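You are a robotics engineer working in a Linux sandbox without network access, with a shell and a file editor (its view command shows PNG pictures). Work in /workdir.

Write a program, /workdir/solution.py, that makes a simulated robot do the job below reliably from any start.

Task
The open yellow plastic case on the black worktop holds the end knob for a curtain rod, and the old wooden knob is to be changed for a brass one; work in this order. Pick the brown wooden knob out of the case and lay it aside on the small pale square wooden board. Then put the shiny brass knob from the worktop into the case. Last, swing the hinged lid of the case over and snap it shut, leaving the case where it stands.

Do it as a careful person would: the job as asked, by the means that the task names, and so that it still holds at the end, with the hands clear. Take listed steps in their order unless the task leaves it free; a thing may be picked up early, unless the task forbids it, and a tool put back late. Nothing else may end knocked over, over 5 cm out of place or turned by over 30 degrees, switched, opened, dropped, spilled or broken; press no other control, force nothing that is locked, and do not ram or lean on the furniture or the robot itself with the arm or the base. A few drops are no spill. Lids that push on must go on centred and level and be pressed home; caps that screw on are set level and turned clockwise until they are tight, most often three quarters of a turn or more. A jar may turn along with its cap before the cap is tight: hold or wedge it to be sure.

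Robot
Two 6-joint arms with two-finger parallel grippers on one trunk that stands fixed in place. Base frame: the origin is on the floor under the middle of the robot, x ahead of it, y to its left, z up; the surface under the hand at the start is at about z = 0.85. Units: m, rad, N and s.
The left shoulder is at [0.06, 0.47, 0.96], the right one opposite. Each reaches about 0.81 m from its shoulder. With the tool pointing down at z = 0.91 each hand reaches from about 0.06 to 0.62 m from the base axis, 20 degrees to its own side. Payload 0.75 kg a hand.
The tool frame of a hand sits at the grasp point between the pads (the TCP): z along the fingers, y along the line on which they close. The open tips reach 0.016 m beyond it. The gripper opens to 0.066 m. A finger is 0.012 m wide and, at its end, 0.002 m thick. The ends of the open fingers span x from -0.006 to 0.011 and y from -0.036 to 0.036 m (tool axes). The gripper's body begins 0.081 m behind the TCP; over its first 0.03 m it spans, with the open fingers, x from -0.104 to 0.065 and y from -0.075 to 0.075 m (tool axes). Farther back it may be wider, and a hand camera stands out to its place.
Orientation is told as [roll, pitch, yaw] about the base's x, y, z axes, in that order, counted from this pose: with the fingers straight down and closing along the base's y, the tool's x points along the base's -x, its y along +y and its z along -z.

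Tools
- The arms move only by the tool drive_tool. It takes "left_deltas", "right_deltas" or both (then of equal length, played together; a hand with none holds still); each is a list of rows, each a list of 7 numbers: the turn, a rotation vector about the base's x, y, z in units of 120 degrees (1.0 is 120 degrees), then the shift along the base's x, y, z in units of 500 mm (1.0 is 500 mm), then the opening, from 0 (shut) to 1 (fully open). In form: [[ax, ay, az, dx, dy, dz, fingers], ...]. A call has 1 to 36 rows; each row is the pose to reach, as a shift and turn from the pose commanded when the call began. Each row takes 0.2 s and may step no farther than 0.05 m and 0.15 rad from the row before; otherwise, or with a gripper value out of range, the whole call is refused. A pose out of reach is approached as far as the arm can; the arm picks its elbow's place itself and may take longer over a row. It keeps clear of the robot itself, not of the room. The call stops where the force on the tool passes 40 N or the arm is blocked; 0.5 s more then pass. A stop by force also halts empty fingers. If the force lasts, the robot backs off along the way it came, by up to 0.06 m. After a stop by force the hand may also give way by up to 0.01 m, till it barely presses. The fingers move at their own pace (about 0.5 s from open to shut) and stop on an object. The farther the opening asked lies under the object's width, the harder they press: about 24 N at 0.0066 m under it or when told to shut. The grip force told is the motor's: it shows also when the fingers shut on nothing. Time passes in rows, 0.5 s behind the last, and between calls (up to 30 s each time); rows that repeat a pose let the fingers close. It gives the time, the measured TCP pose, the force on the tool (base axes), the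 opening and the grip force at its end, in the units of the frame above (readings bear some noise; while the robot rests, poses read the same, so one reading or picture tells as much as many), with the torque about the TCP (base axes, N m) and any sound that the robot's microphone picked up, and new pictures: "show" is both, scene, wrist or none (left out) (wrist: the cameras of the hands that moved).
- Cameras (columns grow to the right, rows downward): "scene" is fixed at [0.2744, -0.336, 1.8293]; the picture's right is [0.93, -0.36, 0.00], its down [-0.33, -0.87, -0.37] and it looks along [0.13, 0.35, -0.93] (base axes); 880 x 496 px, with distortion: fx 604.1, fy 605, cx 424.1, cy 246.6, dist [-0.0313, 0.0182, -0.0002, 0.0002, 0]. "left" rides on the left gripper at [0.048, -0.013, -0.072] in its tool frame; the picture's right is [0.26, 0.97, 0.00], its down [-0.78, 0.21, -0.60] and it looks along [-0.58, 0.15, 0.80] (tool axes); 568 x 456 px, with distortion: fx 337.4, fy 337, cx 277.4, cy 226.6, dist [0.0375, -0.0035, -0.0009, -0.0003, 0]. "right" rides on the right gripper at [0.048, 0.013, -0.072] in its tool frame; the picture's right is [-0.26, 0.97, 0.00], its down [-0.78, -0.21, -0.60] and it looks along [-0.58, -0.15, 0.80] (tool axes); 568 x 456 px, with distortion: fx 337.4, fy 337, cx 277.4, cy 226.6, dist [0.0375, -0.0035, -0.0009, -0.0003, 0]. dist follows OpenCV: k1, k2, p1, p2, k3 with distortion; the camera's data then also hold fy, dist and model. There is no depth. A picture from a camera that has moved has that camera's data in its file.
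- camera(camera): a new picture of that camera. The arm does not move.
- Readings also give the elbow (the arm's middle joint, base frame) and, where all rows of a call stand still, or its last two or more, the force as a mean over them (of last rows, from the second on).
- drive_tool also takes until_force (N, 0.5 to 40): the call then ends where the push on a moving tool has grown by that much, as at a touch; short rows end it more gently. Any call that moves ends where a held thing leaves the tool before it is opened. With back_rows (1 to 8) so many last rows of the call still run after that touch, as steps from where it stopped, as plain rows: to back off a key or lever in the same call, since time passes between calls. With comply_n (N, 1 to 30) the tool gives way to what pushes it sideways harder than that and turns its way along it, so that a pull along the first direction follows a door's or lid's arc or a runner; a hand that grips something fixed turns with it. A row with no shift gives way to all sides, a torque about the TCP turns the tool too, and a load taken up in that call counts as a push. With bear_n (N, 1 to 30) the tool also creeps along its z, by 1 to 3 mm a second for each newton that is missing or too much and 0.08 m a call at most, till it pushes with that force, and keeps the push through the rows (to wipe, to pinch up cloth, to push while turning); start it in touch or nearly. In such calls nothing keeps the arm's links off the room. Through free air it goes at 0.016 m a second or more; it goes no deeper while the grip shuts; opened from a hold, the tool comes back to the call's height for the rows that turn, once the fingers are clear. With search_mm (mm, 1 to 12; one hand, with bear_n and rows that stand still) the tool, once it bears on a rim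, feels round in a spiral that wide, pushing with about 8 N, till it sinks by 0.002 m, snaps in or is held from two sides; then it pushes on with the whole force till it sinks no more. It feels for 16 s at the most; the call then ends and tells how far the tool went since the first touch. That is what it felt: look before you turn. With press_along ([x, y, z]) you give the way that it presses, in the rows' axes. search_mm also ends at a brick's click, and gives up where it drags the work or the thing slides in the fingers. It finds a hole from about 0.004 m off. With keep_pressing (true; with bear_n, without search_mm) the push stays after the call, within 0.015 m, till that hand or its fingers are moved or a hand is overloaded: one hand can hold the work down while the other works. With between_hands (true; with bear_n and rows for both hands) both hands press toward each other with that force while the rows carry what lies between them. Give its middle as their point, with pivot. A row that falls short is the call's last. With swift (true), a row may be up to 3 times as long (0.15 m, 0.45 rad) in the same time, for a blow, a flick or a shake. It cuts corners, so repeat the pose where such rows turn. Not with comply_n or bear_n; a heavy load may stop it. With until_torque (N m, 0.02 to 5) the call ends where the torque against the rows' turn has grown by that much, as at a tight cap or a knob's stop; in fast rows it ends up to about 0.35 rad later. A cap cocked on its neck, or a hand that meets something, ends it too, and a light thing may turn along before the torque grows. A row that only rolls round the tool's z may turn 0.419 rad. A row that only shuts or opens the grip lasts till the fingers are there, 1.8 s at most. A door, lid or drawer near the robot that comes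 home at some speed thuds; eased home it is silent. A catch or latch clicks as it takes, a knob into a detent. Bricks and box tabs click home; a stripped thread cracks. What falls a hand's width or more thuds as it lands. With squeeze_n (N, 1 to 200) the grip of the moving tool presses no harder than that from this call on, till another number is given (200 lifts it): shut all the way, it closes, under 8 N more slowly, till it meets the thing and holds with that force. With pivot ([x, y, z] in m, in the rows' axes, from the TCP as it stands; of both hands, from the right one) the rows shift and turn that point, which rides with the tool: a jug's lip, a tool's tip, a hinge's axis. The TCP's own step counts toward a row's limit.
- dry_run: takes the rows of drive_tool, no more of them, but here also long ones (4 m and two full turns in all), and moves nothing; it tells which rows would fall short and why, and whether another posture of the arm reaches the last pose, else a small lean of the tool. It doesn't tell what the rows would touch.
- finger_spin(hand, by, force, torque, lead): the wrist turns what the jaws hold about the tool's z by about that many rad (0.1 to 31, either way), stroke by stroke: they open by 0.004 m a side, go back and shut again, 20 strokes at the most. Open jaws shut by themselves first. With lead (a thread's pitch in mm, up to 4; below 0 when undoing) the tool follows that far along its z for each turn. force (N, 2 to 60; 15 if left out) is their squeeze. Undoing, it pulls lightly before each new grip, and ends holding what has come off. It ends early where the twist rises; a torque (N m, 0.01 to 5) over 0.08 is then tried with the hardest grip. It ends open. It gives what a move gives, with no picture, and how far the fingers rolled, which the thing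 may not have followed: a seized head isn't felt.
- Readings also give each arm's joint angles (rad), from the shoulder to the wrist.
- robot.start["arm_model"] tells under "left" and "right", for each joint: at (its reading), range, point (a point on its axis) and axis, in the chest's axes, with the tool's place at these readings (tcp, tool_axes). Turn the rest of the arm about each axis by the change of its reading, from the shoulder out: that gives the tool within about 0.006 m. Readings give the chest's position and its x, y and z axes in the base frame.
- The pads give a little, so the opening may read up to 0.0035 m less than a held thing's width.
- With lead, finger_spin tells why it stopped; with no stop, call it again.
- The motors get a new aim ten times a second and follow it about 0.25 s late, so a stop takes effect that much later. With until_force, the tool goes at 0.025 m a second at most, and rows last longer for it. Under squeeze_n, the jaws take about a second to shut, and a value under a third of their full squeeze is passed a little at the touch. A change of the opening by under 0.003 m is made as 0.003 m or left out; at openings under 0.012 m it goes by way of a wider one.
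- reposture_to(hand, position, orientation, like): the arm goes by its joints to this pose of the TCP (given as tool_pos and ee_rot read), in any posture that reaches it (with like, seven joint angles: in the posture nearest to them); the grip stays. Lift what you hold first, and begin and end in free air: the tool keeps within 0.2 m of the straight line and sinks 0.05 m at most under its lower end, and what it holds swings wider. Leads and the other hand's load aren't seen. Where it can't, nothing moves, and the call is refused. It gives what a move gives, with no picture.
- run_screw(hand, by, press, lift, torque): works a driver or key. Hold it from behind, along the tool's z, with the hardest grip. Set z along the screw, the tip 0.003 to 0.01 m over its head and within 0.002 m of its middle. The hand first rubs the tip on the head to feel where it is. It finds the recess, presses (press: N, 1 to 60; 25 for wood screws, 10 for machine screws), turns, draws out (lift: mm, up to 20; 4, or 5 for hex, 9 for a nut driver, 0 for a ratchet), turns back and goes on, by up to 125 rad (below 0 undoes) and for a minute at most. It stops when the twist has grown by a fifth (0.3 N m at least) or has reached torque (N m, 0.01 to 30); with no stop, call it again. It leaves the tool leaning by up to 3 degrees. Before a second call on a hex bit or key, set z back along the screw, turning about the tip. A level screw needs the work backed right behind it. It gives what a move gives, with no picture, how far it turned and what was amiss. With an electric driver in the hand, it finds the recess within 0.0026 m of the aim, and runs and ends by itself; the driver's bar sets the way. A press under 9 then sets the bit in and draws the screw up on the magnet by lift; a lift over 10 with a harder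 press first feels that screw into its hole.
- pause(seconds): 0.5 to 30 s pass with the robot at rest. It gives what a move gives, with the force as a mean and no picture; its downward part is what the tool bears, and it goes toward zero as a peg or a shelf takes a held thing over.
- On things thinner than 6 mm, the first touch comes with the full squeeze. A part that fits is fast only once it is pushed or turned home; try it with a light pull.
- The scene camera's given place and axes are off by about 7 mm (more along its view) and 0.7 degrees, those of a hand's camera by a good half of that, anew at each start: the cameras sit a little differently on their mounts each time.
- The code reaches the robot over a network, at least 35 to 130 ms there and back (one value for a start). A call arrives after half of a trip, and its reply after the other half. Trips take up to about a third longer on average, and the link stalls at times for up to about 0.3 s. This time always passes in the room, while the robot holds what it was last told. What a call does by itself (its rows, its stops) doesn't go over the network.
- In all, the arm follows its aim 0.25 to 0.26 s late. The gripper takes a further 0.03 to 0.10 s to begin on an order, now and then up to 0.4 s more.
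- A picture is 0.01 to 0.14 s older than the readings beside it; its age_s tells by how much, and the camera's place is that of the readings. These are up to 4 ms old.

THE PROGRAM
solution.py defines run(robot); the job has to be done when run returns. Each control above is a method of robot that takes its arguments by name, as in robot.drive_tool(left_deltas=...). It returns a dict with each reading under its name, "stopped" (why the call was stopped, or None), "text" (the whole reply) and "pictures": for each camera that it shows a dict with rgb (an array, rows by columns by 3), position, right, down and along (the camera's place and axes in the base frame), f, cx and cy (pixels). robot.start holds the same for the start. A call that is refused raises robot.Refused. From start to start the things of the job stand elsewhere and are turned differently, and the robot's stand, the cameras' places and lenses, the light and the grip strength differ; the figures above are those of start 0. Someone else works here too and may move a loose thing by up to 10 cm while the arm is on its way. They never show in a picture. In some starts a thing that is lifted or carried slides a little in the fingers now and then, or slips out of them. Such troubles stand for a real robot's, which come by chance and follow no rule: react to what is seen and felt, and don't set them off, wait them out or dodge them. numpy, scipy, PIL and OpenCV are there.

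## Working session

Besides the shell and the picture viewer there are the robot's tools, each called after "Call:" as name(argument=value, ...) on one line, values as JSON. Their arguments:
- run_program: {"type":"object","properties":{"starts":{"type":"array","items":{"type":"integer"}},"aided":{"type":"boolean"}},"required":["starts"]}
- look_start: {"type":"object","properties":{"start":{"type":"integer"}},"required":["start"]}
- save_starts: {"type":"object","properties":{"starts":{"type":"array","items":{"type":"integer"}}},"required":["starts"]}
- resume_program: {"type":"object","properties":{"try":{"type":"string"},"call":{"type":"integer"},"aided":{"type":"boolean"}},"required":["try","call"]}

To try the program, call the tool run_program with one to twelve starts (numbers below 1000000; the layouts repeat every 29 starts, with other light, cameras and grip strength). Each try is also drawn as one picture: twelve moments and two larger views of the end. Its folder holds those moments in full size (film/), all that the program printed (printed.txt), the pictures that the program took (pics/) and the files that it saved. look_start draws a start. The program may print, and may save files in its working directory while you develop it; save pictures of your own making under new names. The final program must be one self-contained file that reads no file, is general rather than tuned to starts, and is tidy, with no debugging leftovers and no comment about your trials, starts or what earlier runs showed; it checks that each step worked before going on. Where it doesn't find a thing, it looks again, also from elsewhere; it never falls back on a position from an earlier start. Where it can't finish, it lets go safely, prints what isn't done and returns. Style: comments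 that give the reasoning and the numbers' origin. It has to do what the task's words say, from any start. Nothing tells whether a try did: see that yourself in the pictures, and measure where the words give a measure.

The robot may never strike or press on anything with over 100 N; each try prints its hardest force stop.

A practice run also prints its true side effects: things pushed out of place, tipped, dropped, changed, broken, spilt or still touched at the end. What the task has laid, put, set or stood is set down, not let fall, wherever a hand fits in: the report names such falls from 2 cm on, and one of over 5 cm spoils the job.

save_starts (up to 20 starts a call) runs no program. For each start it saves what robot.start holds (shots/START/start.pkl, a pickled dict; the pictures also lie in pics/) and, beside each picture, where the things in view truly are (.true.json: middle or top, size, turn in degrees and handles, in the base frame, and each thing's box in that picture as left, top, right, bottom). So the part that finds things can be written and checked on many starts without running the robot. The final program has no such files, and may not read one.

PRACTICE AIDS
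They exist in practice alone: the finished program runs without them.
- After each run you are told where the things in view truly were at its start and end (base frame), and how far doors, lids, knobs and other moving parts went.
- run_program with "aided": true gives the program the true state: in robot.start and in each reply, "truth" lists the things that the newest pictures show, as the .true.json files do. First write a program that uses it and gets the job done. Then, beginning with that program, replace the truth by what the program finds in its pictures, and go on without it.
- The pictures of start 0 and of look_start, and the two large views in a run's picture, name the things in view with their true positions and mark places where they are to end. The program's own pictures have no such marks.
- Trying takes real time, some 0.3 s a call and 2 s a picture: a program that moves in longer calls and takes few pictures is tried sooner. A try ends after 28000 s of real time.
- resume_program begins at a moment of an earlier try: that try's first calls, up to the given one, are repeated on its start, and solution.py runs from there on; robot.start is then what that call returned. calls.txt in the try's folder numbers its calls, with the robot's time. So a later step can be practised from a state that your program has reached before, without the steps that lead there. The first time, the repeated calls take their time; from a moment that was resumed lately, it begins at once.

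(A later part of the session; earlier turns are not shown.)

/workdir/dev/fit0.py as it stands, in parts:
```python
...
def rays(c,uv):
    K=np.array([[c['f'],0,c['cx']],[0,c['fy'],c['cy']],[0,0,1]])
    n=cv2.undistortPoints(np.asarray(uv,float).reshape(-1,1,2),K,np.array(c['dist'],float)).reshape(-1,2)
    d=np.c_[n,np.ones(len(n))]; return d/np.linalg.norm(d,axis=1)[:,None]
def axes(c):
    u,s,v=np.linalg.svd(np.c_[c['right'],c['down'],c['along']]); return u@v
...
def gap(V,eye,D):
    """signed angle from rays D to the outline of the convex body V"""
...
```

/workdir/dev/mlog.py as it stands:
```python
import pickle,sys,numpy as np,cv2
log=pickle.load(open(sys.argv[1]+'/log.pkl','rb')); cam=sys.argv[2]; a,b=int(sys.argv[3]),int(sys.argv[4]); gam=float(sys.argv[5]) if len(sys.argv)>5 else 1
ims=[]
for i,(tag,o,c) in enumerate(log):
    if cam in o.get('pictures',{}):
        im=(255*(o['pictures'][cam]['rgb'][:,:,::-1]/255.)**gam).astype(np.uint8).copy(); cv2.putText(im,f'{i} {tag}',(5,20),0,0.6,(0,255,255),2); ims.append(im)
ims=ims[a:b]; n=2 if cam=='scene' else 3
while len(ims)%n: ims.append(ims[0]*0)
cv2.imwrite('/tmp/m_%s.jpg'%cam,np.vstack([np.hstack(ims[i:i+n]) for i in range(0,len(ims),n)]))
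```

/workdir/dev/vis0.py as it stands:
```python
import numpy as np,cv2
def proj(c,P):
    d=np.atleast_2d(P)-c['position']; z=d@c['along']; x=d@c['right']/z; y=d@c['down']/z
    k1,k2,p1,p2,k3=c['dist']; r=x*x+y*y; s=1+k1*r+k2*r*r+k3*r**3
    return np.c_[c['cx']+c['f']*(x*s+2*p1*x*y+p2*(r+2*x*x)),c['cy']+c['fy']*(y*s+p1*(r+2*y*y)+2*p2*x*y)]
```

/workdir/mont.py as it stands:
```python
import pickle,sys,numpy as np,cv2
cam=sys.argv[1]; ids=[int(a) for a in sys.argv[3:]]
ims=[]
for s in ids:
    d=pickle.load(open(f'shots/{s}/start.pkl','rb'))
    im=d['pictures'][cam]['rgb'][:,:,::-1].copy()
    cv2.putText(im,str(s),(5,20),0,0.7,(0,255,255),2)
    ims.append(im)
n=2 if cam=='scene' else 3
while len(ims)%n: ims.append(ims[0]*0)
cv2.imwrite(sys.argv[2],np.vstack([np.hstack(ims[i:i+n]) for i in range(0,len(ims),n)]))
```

Call:
run_program(starts=[0], aided=true)

```text
start 0: the program ran to its end; ended at 37 s after 22 calls; force stops 0; side effects: none; picture: runs/005_start0/film.png
truly, at the start (base frame, m): cabinet knob middle [0.5, -0.05, 0.868], turned -90.0 degrees; ash test square middle [0.42, -0.259, 0.856], turned 134.0 degrees; cabinet knob middle [0.42, 0.196, 0.864], turned -32.0 degrees; lunch box middle [0.5, -0.05, 0.871], turned 0.0 degrees; lunch box lid middle [0.5, 0.062, 0.96], turned to 105.0 degrees (shut 0.0, open 105.0); timber moisture meter switch middle [0.546, 0.195, 0.885], turned to -0.0 degrees (shut 0.0, open 50.0); rail with started screws first screw middle [0.505, -0.43, 0.905], slid to 0.0 (shut 0.0, open 0.022); driver pack release button middle [0.529, 0.298, 0.887], slid to -0.0 (shut 0.0, open 0.004); timber moisture meter middle [0.576, 0.195, 0.863], turned 0.0 degrees
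truly, at the end (base frame, m): ash test square middle [0.42, -0.259, 0.856], turned 134.0 degrees; cabinet knob middle [0.42, 0.196, 0.864], turned -32.0 degrees; lunch box middle [0.5, -0.05, 0.871], turned 0.0 degrees; lunch box lid middle [0.5, -0.053, 0.917], turned to -0.0 degrees (shut 0.0, open 105.0); rail with started screws first screw middle [0.505, -0.43, 0.905], slid to 0.0 (shut 0.0, open 0.022); cordless tool battery pack middle [0.539, 0.354, 0.887], turned -90.0 degrees; driver pack release button middle [0.529, 0.298, 0.887], slid to -0.0 (shut 0.0, open 0.004); jig stop block middle [0.73, -0.15, 0.864], turned 0.0 degrees; rail with started screws middle [0.505, -0.49, 0.87], turned -90.0 degrees; laser distance meter measure button middle [0.555, 0.49, 0.881], slid to -0.0 (shut 0.0, open 0.005); timber moisture meter switch middle [0.546, 0.195, 0.885], turned to -0.0 degrees (shut 0.0, open 50.0); laser distance meter middle [0.57, 0.49, 0.863], turned 0.0 degrees; timber moisture meter middle [0.576, 0.195, 0.863], turned 0.0 degrees
truly, parts that move: lunch box lid turns from 0 (shut) to 105 (open) degrees: 105 at the start, -0 to 105 on the way, -0 at the end; timber moisture meter switch turns from 0 (shut) to 50 (open) degrees: -0 at the start, -0 to -0 on the way, -0 at the end; rail with started screws first screw slides from 0 (shut) to 22 (open) mm: 0 at the start, 0 to 0 on the way, 0 at the end; driver pack release button slides from 0 (shut) to 4 (open) mm: -0 at the start, -0 to -0 on the way, -0 at the end; cordless screwdriver trigger slides from 0 (shut) to 7 (open) mm: -0 at the start, -0 to -0 on the way, -0 at the end; cordless screwdriver direction switch turns from 0 (shut) to 50 (open) degrees: -0 at the start, -0 to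 -0 on the way, -0 at the end; worktop first top drawer slides from 0 (shut) to 367 (open) mm: 0 at the start, 0 to 0 on the way, 0 at the end; laser distance meter measure button slides from 0 (shut) to 5 (open) mm: -0 at the start, -0 to -0 on the way, -0 at the end
4.8 ([0.5, -0.05, 0.872], 0.0, 0) None []
a68 12.9 err [-0.3 -0.4 -0.9] [ 0.1  0.2 -0.2] F [-11.8, 14.0, -4.2] 18.5 ([0.5, -0.05, 0.872], 0.0, 0) None []
a60 14.1 err [ 0.3 -0.4 -0.9] [ 0.1 -0.2  0.5] F [-11.0, 14.9, -3.4] 2.6 ([0.5, -0.05, 0.872], 0.0, 0) None []
a50 15.3 err [-0.   0.  -0.2] [ 0.1 -0.2  0.1] F [-11.0, 17.0, -4.3] 2.6 ([0.5, -0.05, 0.872], 0.0, 0) None []
a40 16.4 err [ 0.2  1.1 -0. ] [ 0.3  0.1 -0.4] F [-12.6, 16.6, -3.7] 2.6 ([0.5, -0.05, 0.872], 0.0, 0) None []
a30 17.8 err [ 0.4 -0.4 -0.5] [-0.3 -0.  -0.2] F [-11.4, 18.0, -1.6] 2.6 ([0.5, -0.05, 0.872], 0.0, 0) None []
a20 19.0 err [-0.3 -1.5  1.1] [-0.2 -0.1  0.5] F [-13.2, 20.3, -3.3] 2.6 ([0.5, -0.05, 0.872], 0.0, 0) None []
a10 20.2 err [-0.3  1.1 -1.4] [ 0.1  0.2 -0. ] F [-10.6, 17.2, 0.5] 2.6 ([0.5, -0.05, 0.872], 0.0, 0) None []
a5 21.1 err [0.5 0.2 0.3] [ 0.2 -0.1  0.1] F [-9.9, 14.7, 0.9] 2.6 ([0.5, -0.05, 0.872], 0.0, 0) None []
p0.01 22.5 err [-0.1 -1.4  4.6] [-0.7 -0.4 -0.2] F [7.0, -9.0, 8.6] 0.5 ([0.5, -0.05, 0.871], 0.0, 0) None ['heard: click']
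time: 22.5
left_tool_pos: [0.4549, -0.0794, 0.9435]
left_ee_rot: [-0.002, -0.747, -0.875]
left_force: [7.0, -9.0, 8.6]
left_wrist_torque: [0.21, 0.24, 0.0]
left_width: 0.0
left_gripper_force: 18.6
left_joint angles: [0.965, 0.738, 0.0, 1.005, -0.098, 0.654, 0.143]
left_elbow: [0.2, 0.2679, 1.1419]
right_tool_pos: [0.2447, -0.4017, 1.124]
right_ee_rot: [0.012, -0.004, -0.003]
right_force: [2.8, 2.0, 1.2]
right_wrist_torque: [-0.03, -0.09, -0.06]
right_width: 0.0659
right_gripper_force: 0.0
right_joint angles: [0.344, -0.513, 0.0, 1.838, 0.01, 1.81, 0.349]
right_elbow: [-0.0299, -0.502, 1.2512]
left joints allow a turn about the tool's z of: [3.142, -2.793]
chest position: [0.0001, 0.0001, 0.9598]
chest axes: [[1.0, 0.0, 0.0001], [0.0, 1.0, 0.0], [-0.0001, 0.0, 1.0]]
heard: click
up 24.1 err [-1.  -3.3 -5.5] [ 0.1  0.4 -0.3] F [-1.5, 0.3, -6.7] -0.0 ([0.5, -0.05, 0.871], 0.0, 0) None []
up 26.5 err [ 1.6 -2.2  9.5] [-0.4 -0.6  0.5] F [2.7, -3.6, -6.4] -0.0 ([0.5, -0.05, 0.871], 0.0, 0) None []
away 29.6 err [-2.5  3.7 13.7] [-1.5 -1.1  0.2] F [8.1, -5.1, 6.4] -0.0 ([0.5, -0.05, 0.871], 0.0, 0) None []
look 32.8 err [ 1.6  0.  -8. ] [-0.3  2.4  0.2] F [-12.9, -5.2, -2.5] -0.0 ([0.5, -0.05, 0.871], 0.0, 0) None []
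look 34.4 err [-1.5 -0.3 -1.7] [-0.3 -0.4  0.5] F [2.0, 1.4, 6.1] -0.0 ([0.5, -0.05, 0.871], 0.0, 0) None []
look 36.6 err [ 2.2 -0.3  1.2] [-0.2 -0.6 -0.4] F [-8.8, -12.8, -6.3] -0.0 ([0.5, -0.05, 0.871], 0.0, 0) None []
```

```bash
cd /workdir; head -9 runs/005_start0/printed.txt; python3 -c "
import pickle
log=pickle.load(open('runs/005_start0/log.pkl','rb'))
print([k for k in log[-7][1]], [l[1].get('heard') for l in log])"; python3 dev/mlog.py runs/005_start0 left 0 6;  python3 dev/mlog.py runs/005_start0 right 0 3; python3 -c "
import cv2,numpy as np
cv2.imwrite('/tmp/z.jpg',np.vstack([cv2.imread('/tmp/m_left.jpg'),cv2.imread('/tmp/m_right.jpg')]))"
```

```text
away 2.4 err [-3.8 -0.8  4.9] [ 0.7 -0.4 -0.1] F [8.1, 5.1, 7.5] 105.0 ([0.5, -0.05, 0.871], 0.0, 0) None []
pre 5.3 err [-0.8  3.3 -4.2] [ 0.   1.5 -0.6] F [-0.8, 0.0, 6.7] 105.0 ([0.5, -0.05, 0.871], 0.0, 0) None []
pre 6.7 err [-2.1  0.7  0.4] [ 0.3  0.  -0.3] F [1.7, 0.8, 5.9] 105.0 ([0.5, -0.05, 0.871], 0.0, 0) None []
a100 8.2 err [ 1.7 -0.8 -2.4] [ 0.1 -0.1 -0.3] F [-10.9, 11.3, -3.0] 96.6 ([0.5, -0.05, 0.872], 0.0, 0) None []
a92 9.4 err [-0.2  0.4 -0.1] [-0.1 -0.3  0.3] F [-11.2, 12.0, -3.0] 90.1 ([0.5, -0.05, 0.872], 0.0, 0) None []
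a84 10.6 err [ 0.5 -0.1 -1. ] [-0.   0.1  0. ] F [-11.6, 13.4, -3.8] 82.1 ([0.5, -0.05, 0.872], 0.0, 0) None []
a76 11.8 err [-0.8  0.3 -0.1] [ 0.   0.1 -0.1] F [-11.5, 12.5, -3.5] 74.8 ([0.5, -0.05, 0.872], 0.0, 0) None []
a68 12.9 err [-0.3 -0.4 -0.9] [ 0.1  0.2 -0.2] F [-11.8, 14.0, -4.2] 18.5 ([0.5, -0.05, 0.872], 0.0, 0) None []
a60 14.1 err [ 0.3 -0.4 -0.9] [ 0.1 -0.2  0.5] F [-11.0, 14.9, -3.4] 2.6 ([0.5, -0.05, 0.872], 0.0, 0) None []
['stopped', 'text', 'time', 'left_tool_pos', 'left_ee_rot', 'left_force', 'left_wrist_torque', 'left_width', 'left_gripper_force', 'left_joint angles', 'left_elbow', 'right_tool_pos', 'right_ee_rot', 'right_force', 'right_wrist_torque', 'right_width', 'right_gripper_force', 'right_joint angles', 'right_elbow', "left joints allow a turn about the tool's z of", 'chest position', 'chest axes', 'heard', 'truth', 'pictures'] [None, None, None, None, None, None, None, None, None, None, None, None, None, None, None, 'click', None, None, None, None, None, None]
```

View /tmp/z.jpg

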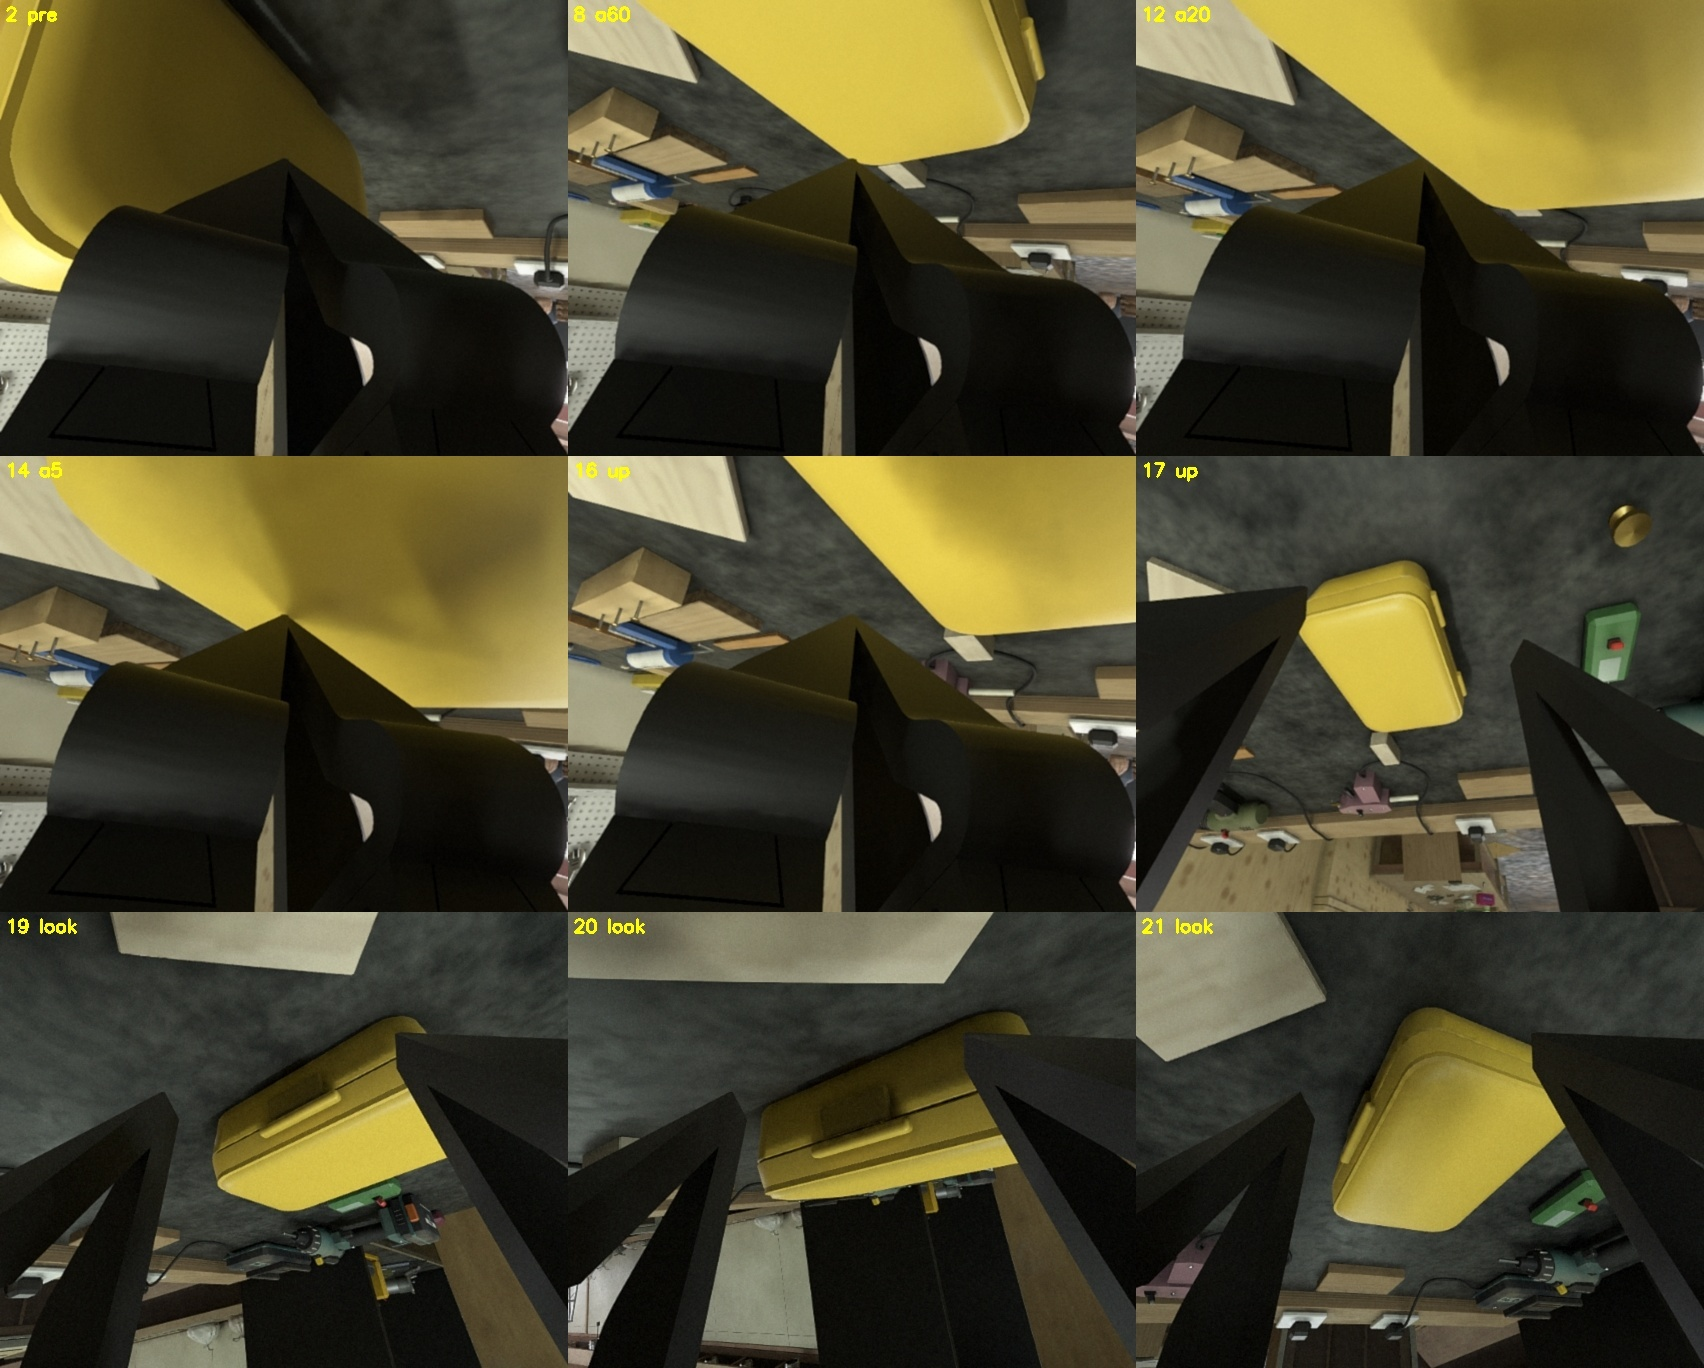

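Call:
save_starts(starts=[46,57,75,86,104,115,133,144,162,173,43,72,65,94,101,200,201,202,203,204])

```text
shots/46: start.pkl, pics/000_scene.true.json, pics/000_right.true.json, pics/000_left.true.json
shots/57: start.pkl, pics/000_scene.true.json, pics/000_right.true.json, pics/000_left.true.json
shots/75: start.pkl, pics/000_scene.true.json, pics/000_right.true.json, pics/000_left.true.json
shots/86: start.pkl, pics/000_scene.true.json, pics/000_right.true.json, pics/000_left.true.json
shots/104: start.pkl, pics/000_scene.true.json, pics/000_right.true.json, pics/000_left.true.json
shots/115: start.pkl, pics/000_scene.true.json, pics/000_right.true.json, pics/000_left.true.json
shots/133: start.pkl, pics/000_scene.true.json, pics/000_right.true.json, pics/000_left.true.json
shots/144: start.pkl, pics/000_scene.true.json, pics/000_right.true.json, pics/000_left.true.json
shots/162: start.pkl, pics/000_scene.true.json, pics/000_right.true.json, pics/000_left.true.json
shots/173: start.pkl, pics/000_scene.true.json, pics/000_right.true.json, pics/000_left.true.json
shots/43: start.pkl, pics/000_scene.true.json, pics/000_right.true.json, pics/000_left.true.json
shots/72: start.pkl, pics/000_scene.true.json, pics/000_right.true.json, pics/000_left.true.json
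shots/65: start.pkl, pics/000_scene.true.json, pics/000_right.true.json, pics/000_left.true.json
shots/94: start.pkl, pics/000_scene.true.json, pics/000_right.true.json, pics/000_left.true.json
shots/101: start.pkl, pics/000_scene.true.json, pics/000_right.true.json, pics/000_left.true.json
shots/200: start.pkl, pics/000_scene.true.json, pics/000_right.true.json, pics/000_left.true.json
shots/201: start.pkl, pics/000_scene.true.json, pics/000_right.true.json, pics/000_left.true.json
shots/202: start.pkl, pics/000_scene.true.json, pics/000_right.true.json, pics/000_left.true.json
shots/203: start.pkl, pics/000_scene.true.json, pics/000_right.true.json, pics/000_left.true.json
shots/204: start.pkl, pics/000_scene.true.json, pics/000_right.true.json, pics/000_left.true.json
```

Call:
save_starts(starts=[205,206,207,208,209,210,211,212,213,214,215,216,217,218,219,221,222,223,224,225])

```text
shots/205: start.pkl, pics/000_scene.true.json, pics/000_right.true.json, pics/000_left.true.json
shots/206: start.pkl, pics/000_scene.true.json, pics/000_right.true.json, pics/000_left.true.json
shots/207: start.pkl, pics/000_scene.true.json, pics/000_right.true.json, pics/000_left.true.json
shots/208: start.pkl, pics/000_scene.true.json, pics/000_right.true.json, pics/000_left.true.json
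shots/209: start.pkl, pics/000_scene.true.json, pics/000_right.true.json, pics/000_left.true.json
shots/210: start.pkl, pics/000_scene.true.json, pics/000_right.true.json, pics/000_left.true.json
shots/211: start.pkl, pics/000_scene.true.json, pics/000_right.true.json, pics/000_left.true.json
shots/212: start.pkl, pics/000_scene.true.json, pics/000_right.true.json, pics/000_left.true.json
shots/213: start.pkl, pics/000_scene.true.json, pics/000_right.true.json, pics/000_left.true.json
shots/214: start.pkl, pics/000_scene.true.json, pics/000_right.true.json, pics/000_left.true.json
shots/215: start.pkl, pics/000_scene.true.json, pics/000_right.true.json, pics/000_left.true.json
shots/216: start.pkl, pics/000_scene.true.json, pics/000_right.true.json, pics/000_left.true.json
shots/217: start.pkl, pics/000_scene.true.json, pics/000_right.true.json, pics/000_left.true.json
shots/218: start.pkl, pics/000_scene.true.json, pics/000_right.true.json, pics/000_left.true.json
shots/219: start.pkl, pics/000_scene.true.json, pics/000_right.true.json, pics/000_left.true.json
shots/221: start.pkl, pics/000_scene.true.json, pics/000_right.true.json, pics/000_left.true.json
shots/222: start.pkl, pics/000_scene.true.json, pics/000_right.true.json, pics/000_left.true.json
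shots/223: start.pkl, pics/000_scene.true.json, pics/000_right.true.json, pics/000_left.true.json
shots/224: start.pkl, pics/000_scene.true.json, pics/000_right.true.json, pics/000_left.true.json
shots/225: start.pkl, pics/000_scene.true.json, pics/000_right.true.json, pics/000_left.true.json
```

```bash
cd /workdir; cat > dev/knobfit.py <<'E'
import sys; sys.path+=['/workdir','/workdir/dev']
from fit0 import *
log=pickle.load(open('runs/003_start0/log.pkl','rb'))
for h in('left','right'):
    o=[]
    for tag,r,_ in log:
        if h in r.get('pictures',{}):
            im=cv2.GaussianBlur(r['pictures'][h]['rgb'].astype(np.float32),(0,0),1.5)+4; u=np.log(im[...,0]/im[...,1]); v=np.log(im[...,1]/im[...,2]); m=(abs(u)<.2)&(abs(v)<.25)&(im[...,1]>40)
            o.append('%.2f/%.2f'%(np.median(u[m]),np.median(v[m])))
    print(h,*o)
def lathe(prof):
    t=np.arange(20)*np.pi/10
    return np.vstack([np.c_[r*np.cos(t),r*np.sin(t),np.full(20,z)] for r,z in prof])
def kparts(s): return [lathe([(s[0],0),(s[0],s[1]),(s[2],s[3])]),lathe([(s[2],s[3]),(s[2],s[4])]),lathe([(s[2],s[4]),(s[5],s[6]),(s[7],s[8]),(1e-4,s[9])])]
def kedges(c,wood,uv):
    im=cv2.GaussianBlur(c['rgb'].astype(np.float32),(0,0),1.)+4; u=np.log(im[...,0]/im[...,1]); v=np.log(im[...,1]/im[...,2])
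    m=((u>.33*(u+v))&(u+v>.3)) if wood else (u+v>.4)&(u>.03)
    cs,_=cv2.findContours(cv2.morphologyEx(m.astype(np.uint8),cv2.MORPH_OPEN,np.ones((3,3))),cv2.RETR_EXTERNAL,cv2.CHAIN_APPROX_NONE)
    k=max([k for k in cs if len(k)>60],key=lambda k:cv2.pointPolygonTest(k,tuple(uv),True))
    p=k[:,0].astype(float); t=np.roll(p,-3,0)-np.roll(p,3,0); t/=np.linalg.norm(t,axis=1)[:,None]+1e-9; n=np.c_[-t[:,1],t[:,0]]
    s=np.arange(-3,3.01,.25); q=p[:,None]+s[None,:,None]*n[:,None]
    pr=cv2.remap(im,q[...,0].astype(np.float32),q[...,1].astype(np.float32),cv2.INTER_CUBIC)
    g=np.linalg.norm(pr[:,4:]-pr[:,:-4],axis=2); return (p+s[g.argmax(1)+2][:,None]*n)[::2]
V=[]
for i,h in[(3,'right'),(4,'right'),(5,'right'),(6,'right'),(7,'right'),(13,'left'),(14,'left'),(15,'left'),(16,'left'),(17,'left'),(18,'left'),(20,'left')]:
    o=log[i][1]; c=o['pictures'][h]; P=[t for t in o['truth'] if t['name']=='cabinet knob' and (t['centre'][2]>.866)==(h=='right')][0]['centre']
    e=kedges(c,h=='right',proj(c,P)[0]); V.append((c,np.array(P)-[0,0,.014],e,rays(c,e)))
s0=np.array([.012,.002,.006,.006,.014,.0148,.018,.014,.025,.028]); n=len(s0)
def rv(s,x,v):
    c=v[0]; R=Rot.from_rotvec(x[3:]).as_matrix()@axes(c)
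    return np.min([gap(W,c['position']+x[:3]-v[1],v[3]@R.T) for W in kparts(s)],0)*337
rob=lambda r,k:np.sign(r)*k*np.sqrt(np.log1p((r/k)**2))
X=np.array([least_squares(lambda x:np.r_[rob(rv(s0,x,v),3),x[:3]/.005,x[3:]/.03],np.zeros(6),x_scale=.01).x for v in V])
w=np.full(n,.002); w[5]=w[9]=2e-5
z=least_squares(lambda z:np.r_[np.concatenate([np.r_[rob(rv(z[:n],x,v),.7),x[:3]/.008,x[3:]/.04] for x,v in zip(z[n:].reshape(-1,6),V)]),(z[:n]-s0)/w],np.r_[s0,X.ravel()],x_scale=.01,max_nfev=25).x
print(z[:n])
for x,v in zip(z[n:].reshape(-1,6),V):
    r=rv(z[:n],x,v); print(len(r),'%.2f %.2f'%(np.median(abs(r)),np.mean(abs(r)<1)),(x[:3]*1e3).round(1),np.degrees(x[3:]).round(1))
E
time python3 dev/knobfit.py; python3 mont.py scene /tmp/m1.png 46 57 75 86 104 115 133 144
```

```text
left -0.04/0.12 -0.04/0.12 -0.04/0.13 -0.03/0.12 -0.03/0.13 -0.02/0.12 -0.02/0.12 -0.00/0.12 -0.02/0.12 0.00/0.15 0.00/0.15 0.00/0.15 0.00/0.15 0.00/0.14 -0.00/0.15
right -0.06/0.09 -0.06/0.09 -0.06/0.09 -0.06/0.09 -0.03/0.09 -0.03/0.09 -0.05/0.10 -0.02/0.09 -0.01/0.09 -0.05/0.10 -0.05/0.10 0.02/0.12
[0.011  0.0014 0.0063 0.0046 0.013  0.0148 0.0198 0.0138 0.0249 0.028 ]
77 5.01 0.16 [-4.7 -2.   5.9] [ 1.3 -1.5  0.4]
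42 4.62 0.17 [-6.4 -4.  -2.1] [ 2.3 -0.3  0.2]
108 4.50 0.31 [-30.9  -6.    9.5] [ 1.3 -3.4  0.8]
40 3.32 0.25 [-3.2  1.2 -2.2] [2.2 0.4 0.5]
87 4.78 0.23 [-2.4 -3.7 -7.8] [-0.2 -2.2 -0.4]
69 0.21 0.74 [-2.7  2.8 13.5] [0.6 0.  0.1]
80 0.32 0.80 [-7.2  4.2  4.8] [-0.1 -0.9  0.2]
111 0.31 0.88 [ 4.  -0.1  7.9] [ 1.2  2.8 -0.4]
119 0.37 0.80 [2.1 1.7 3.7] [-0.1  0.1 -0.9]
144 0.41 0.72 [ 1.9 -0.8  4.9] [-0.5  0.7  0. ]
97 0.34 0.85 [ 2.8  0.6 10.4] [-0.4  1.7  0.2]
89 0.32 0.81 [-7.5 -3.7  6.9] [-0.3 -0.1  0.7]
real	0m11.404s
user	0m13.501s
sys	0m0.124s
```

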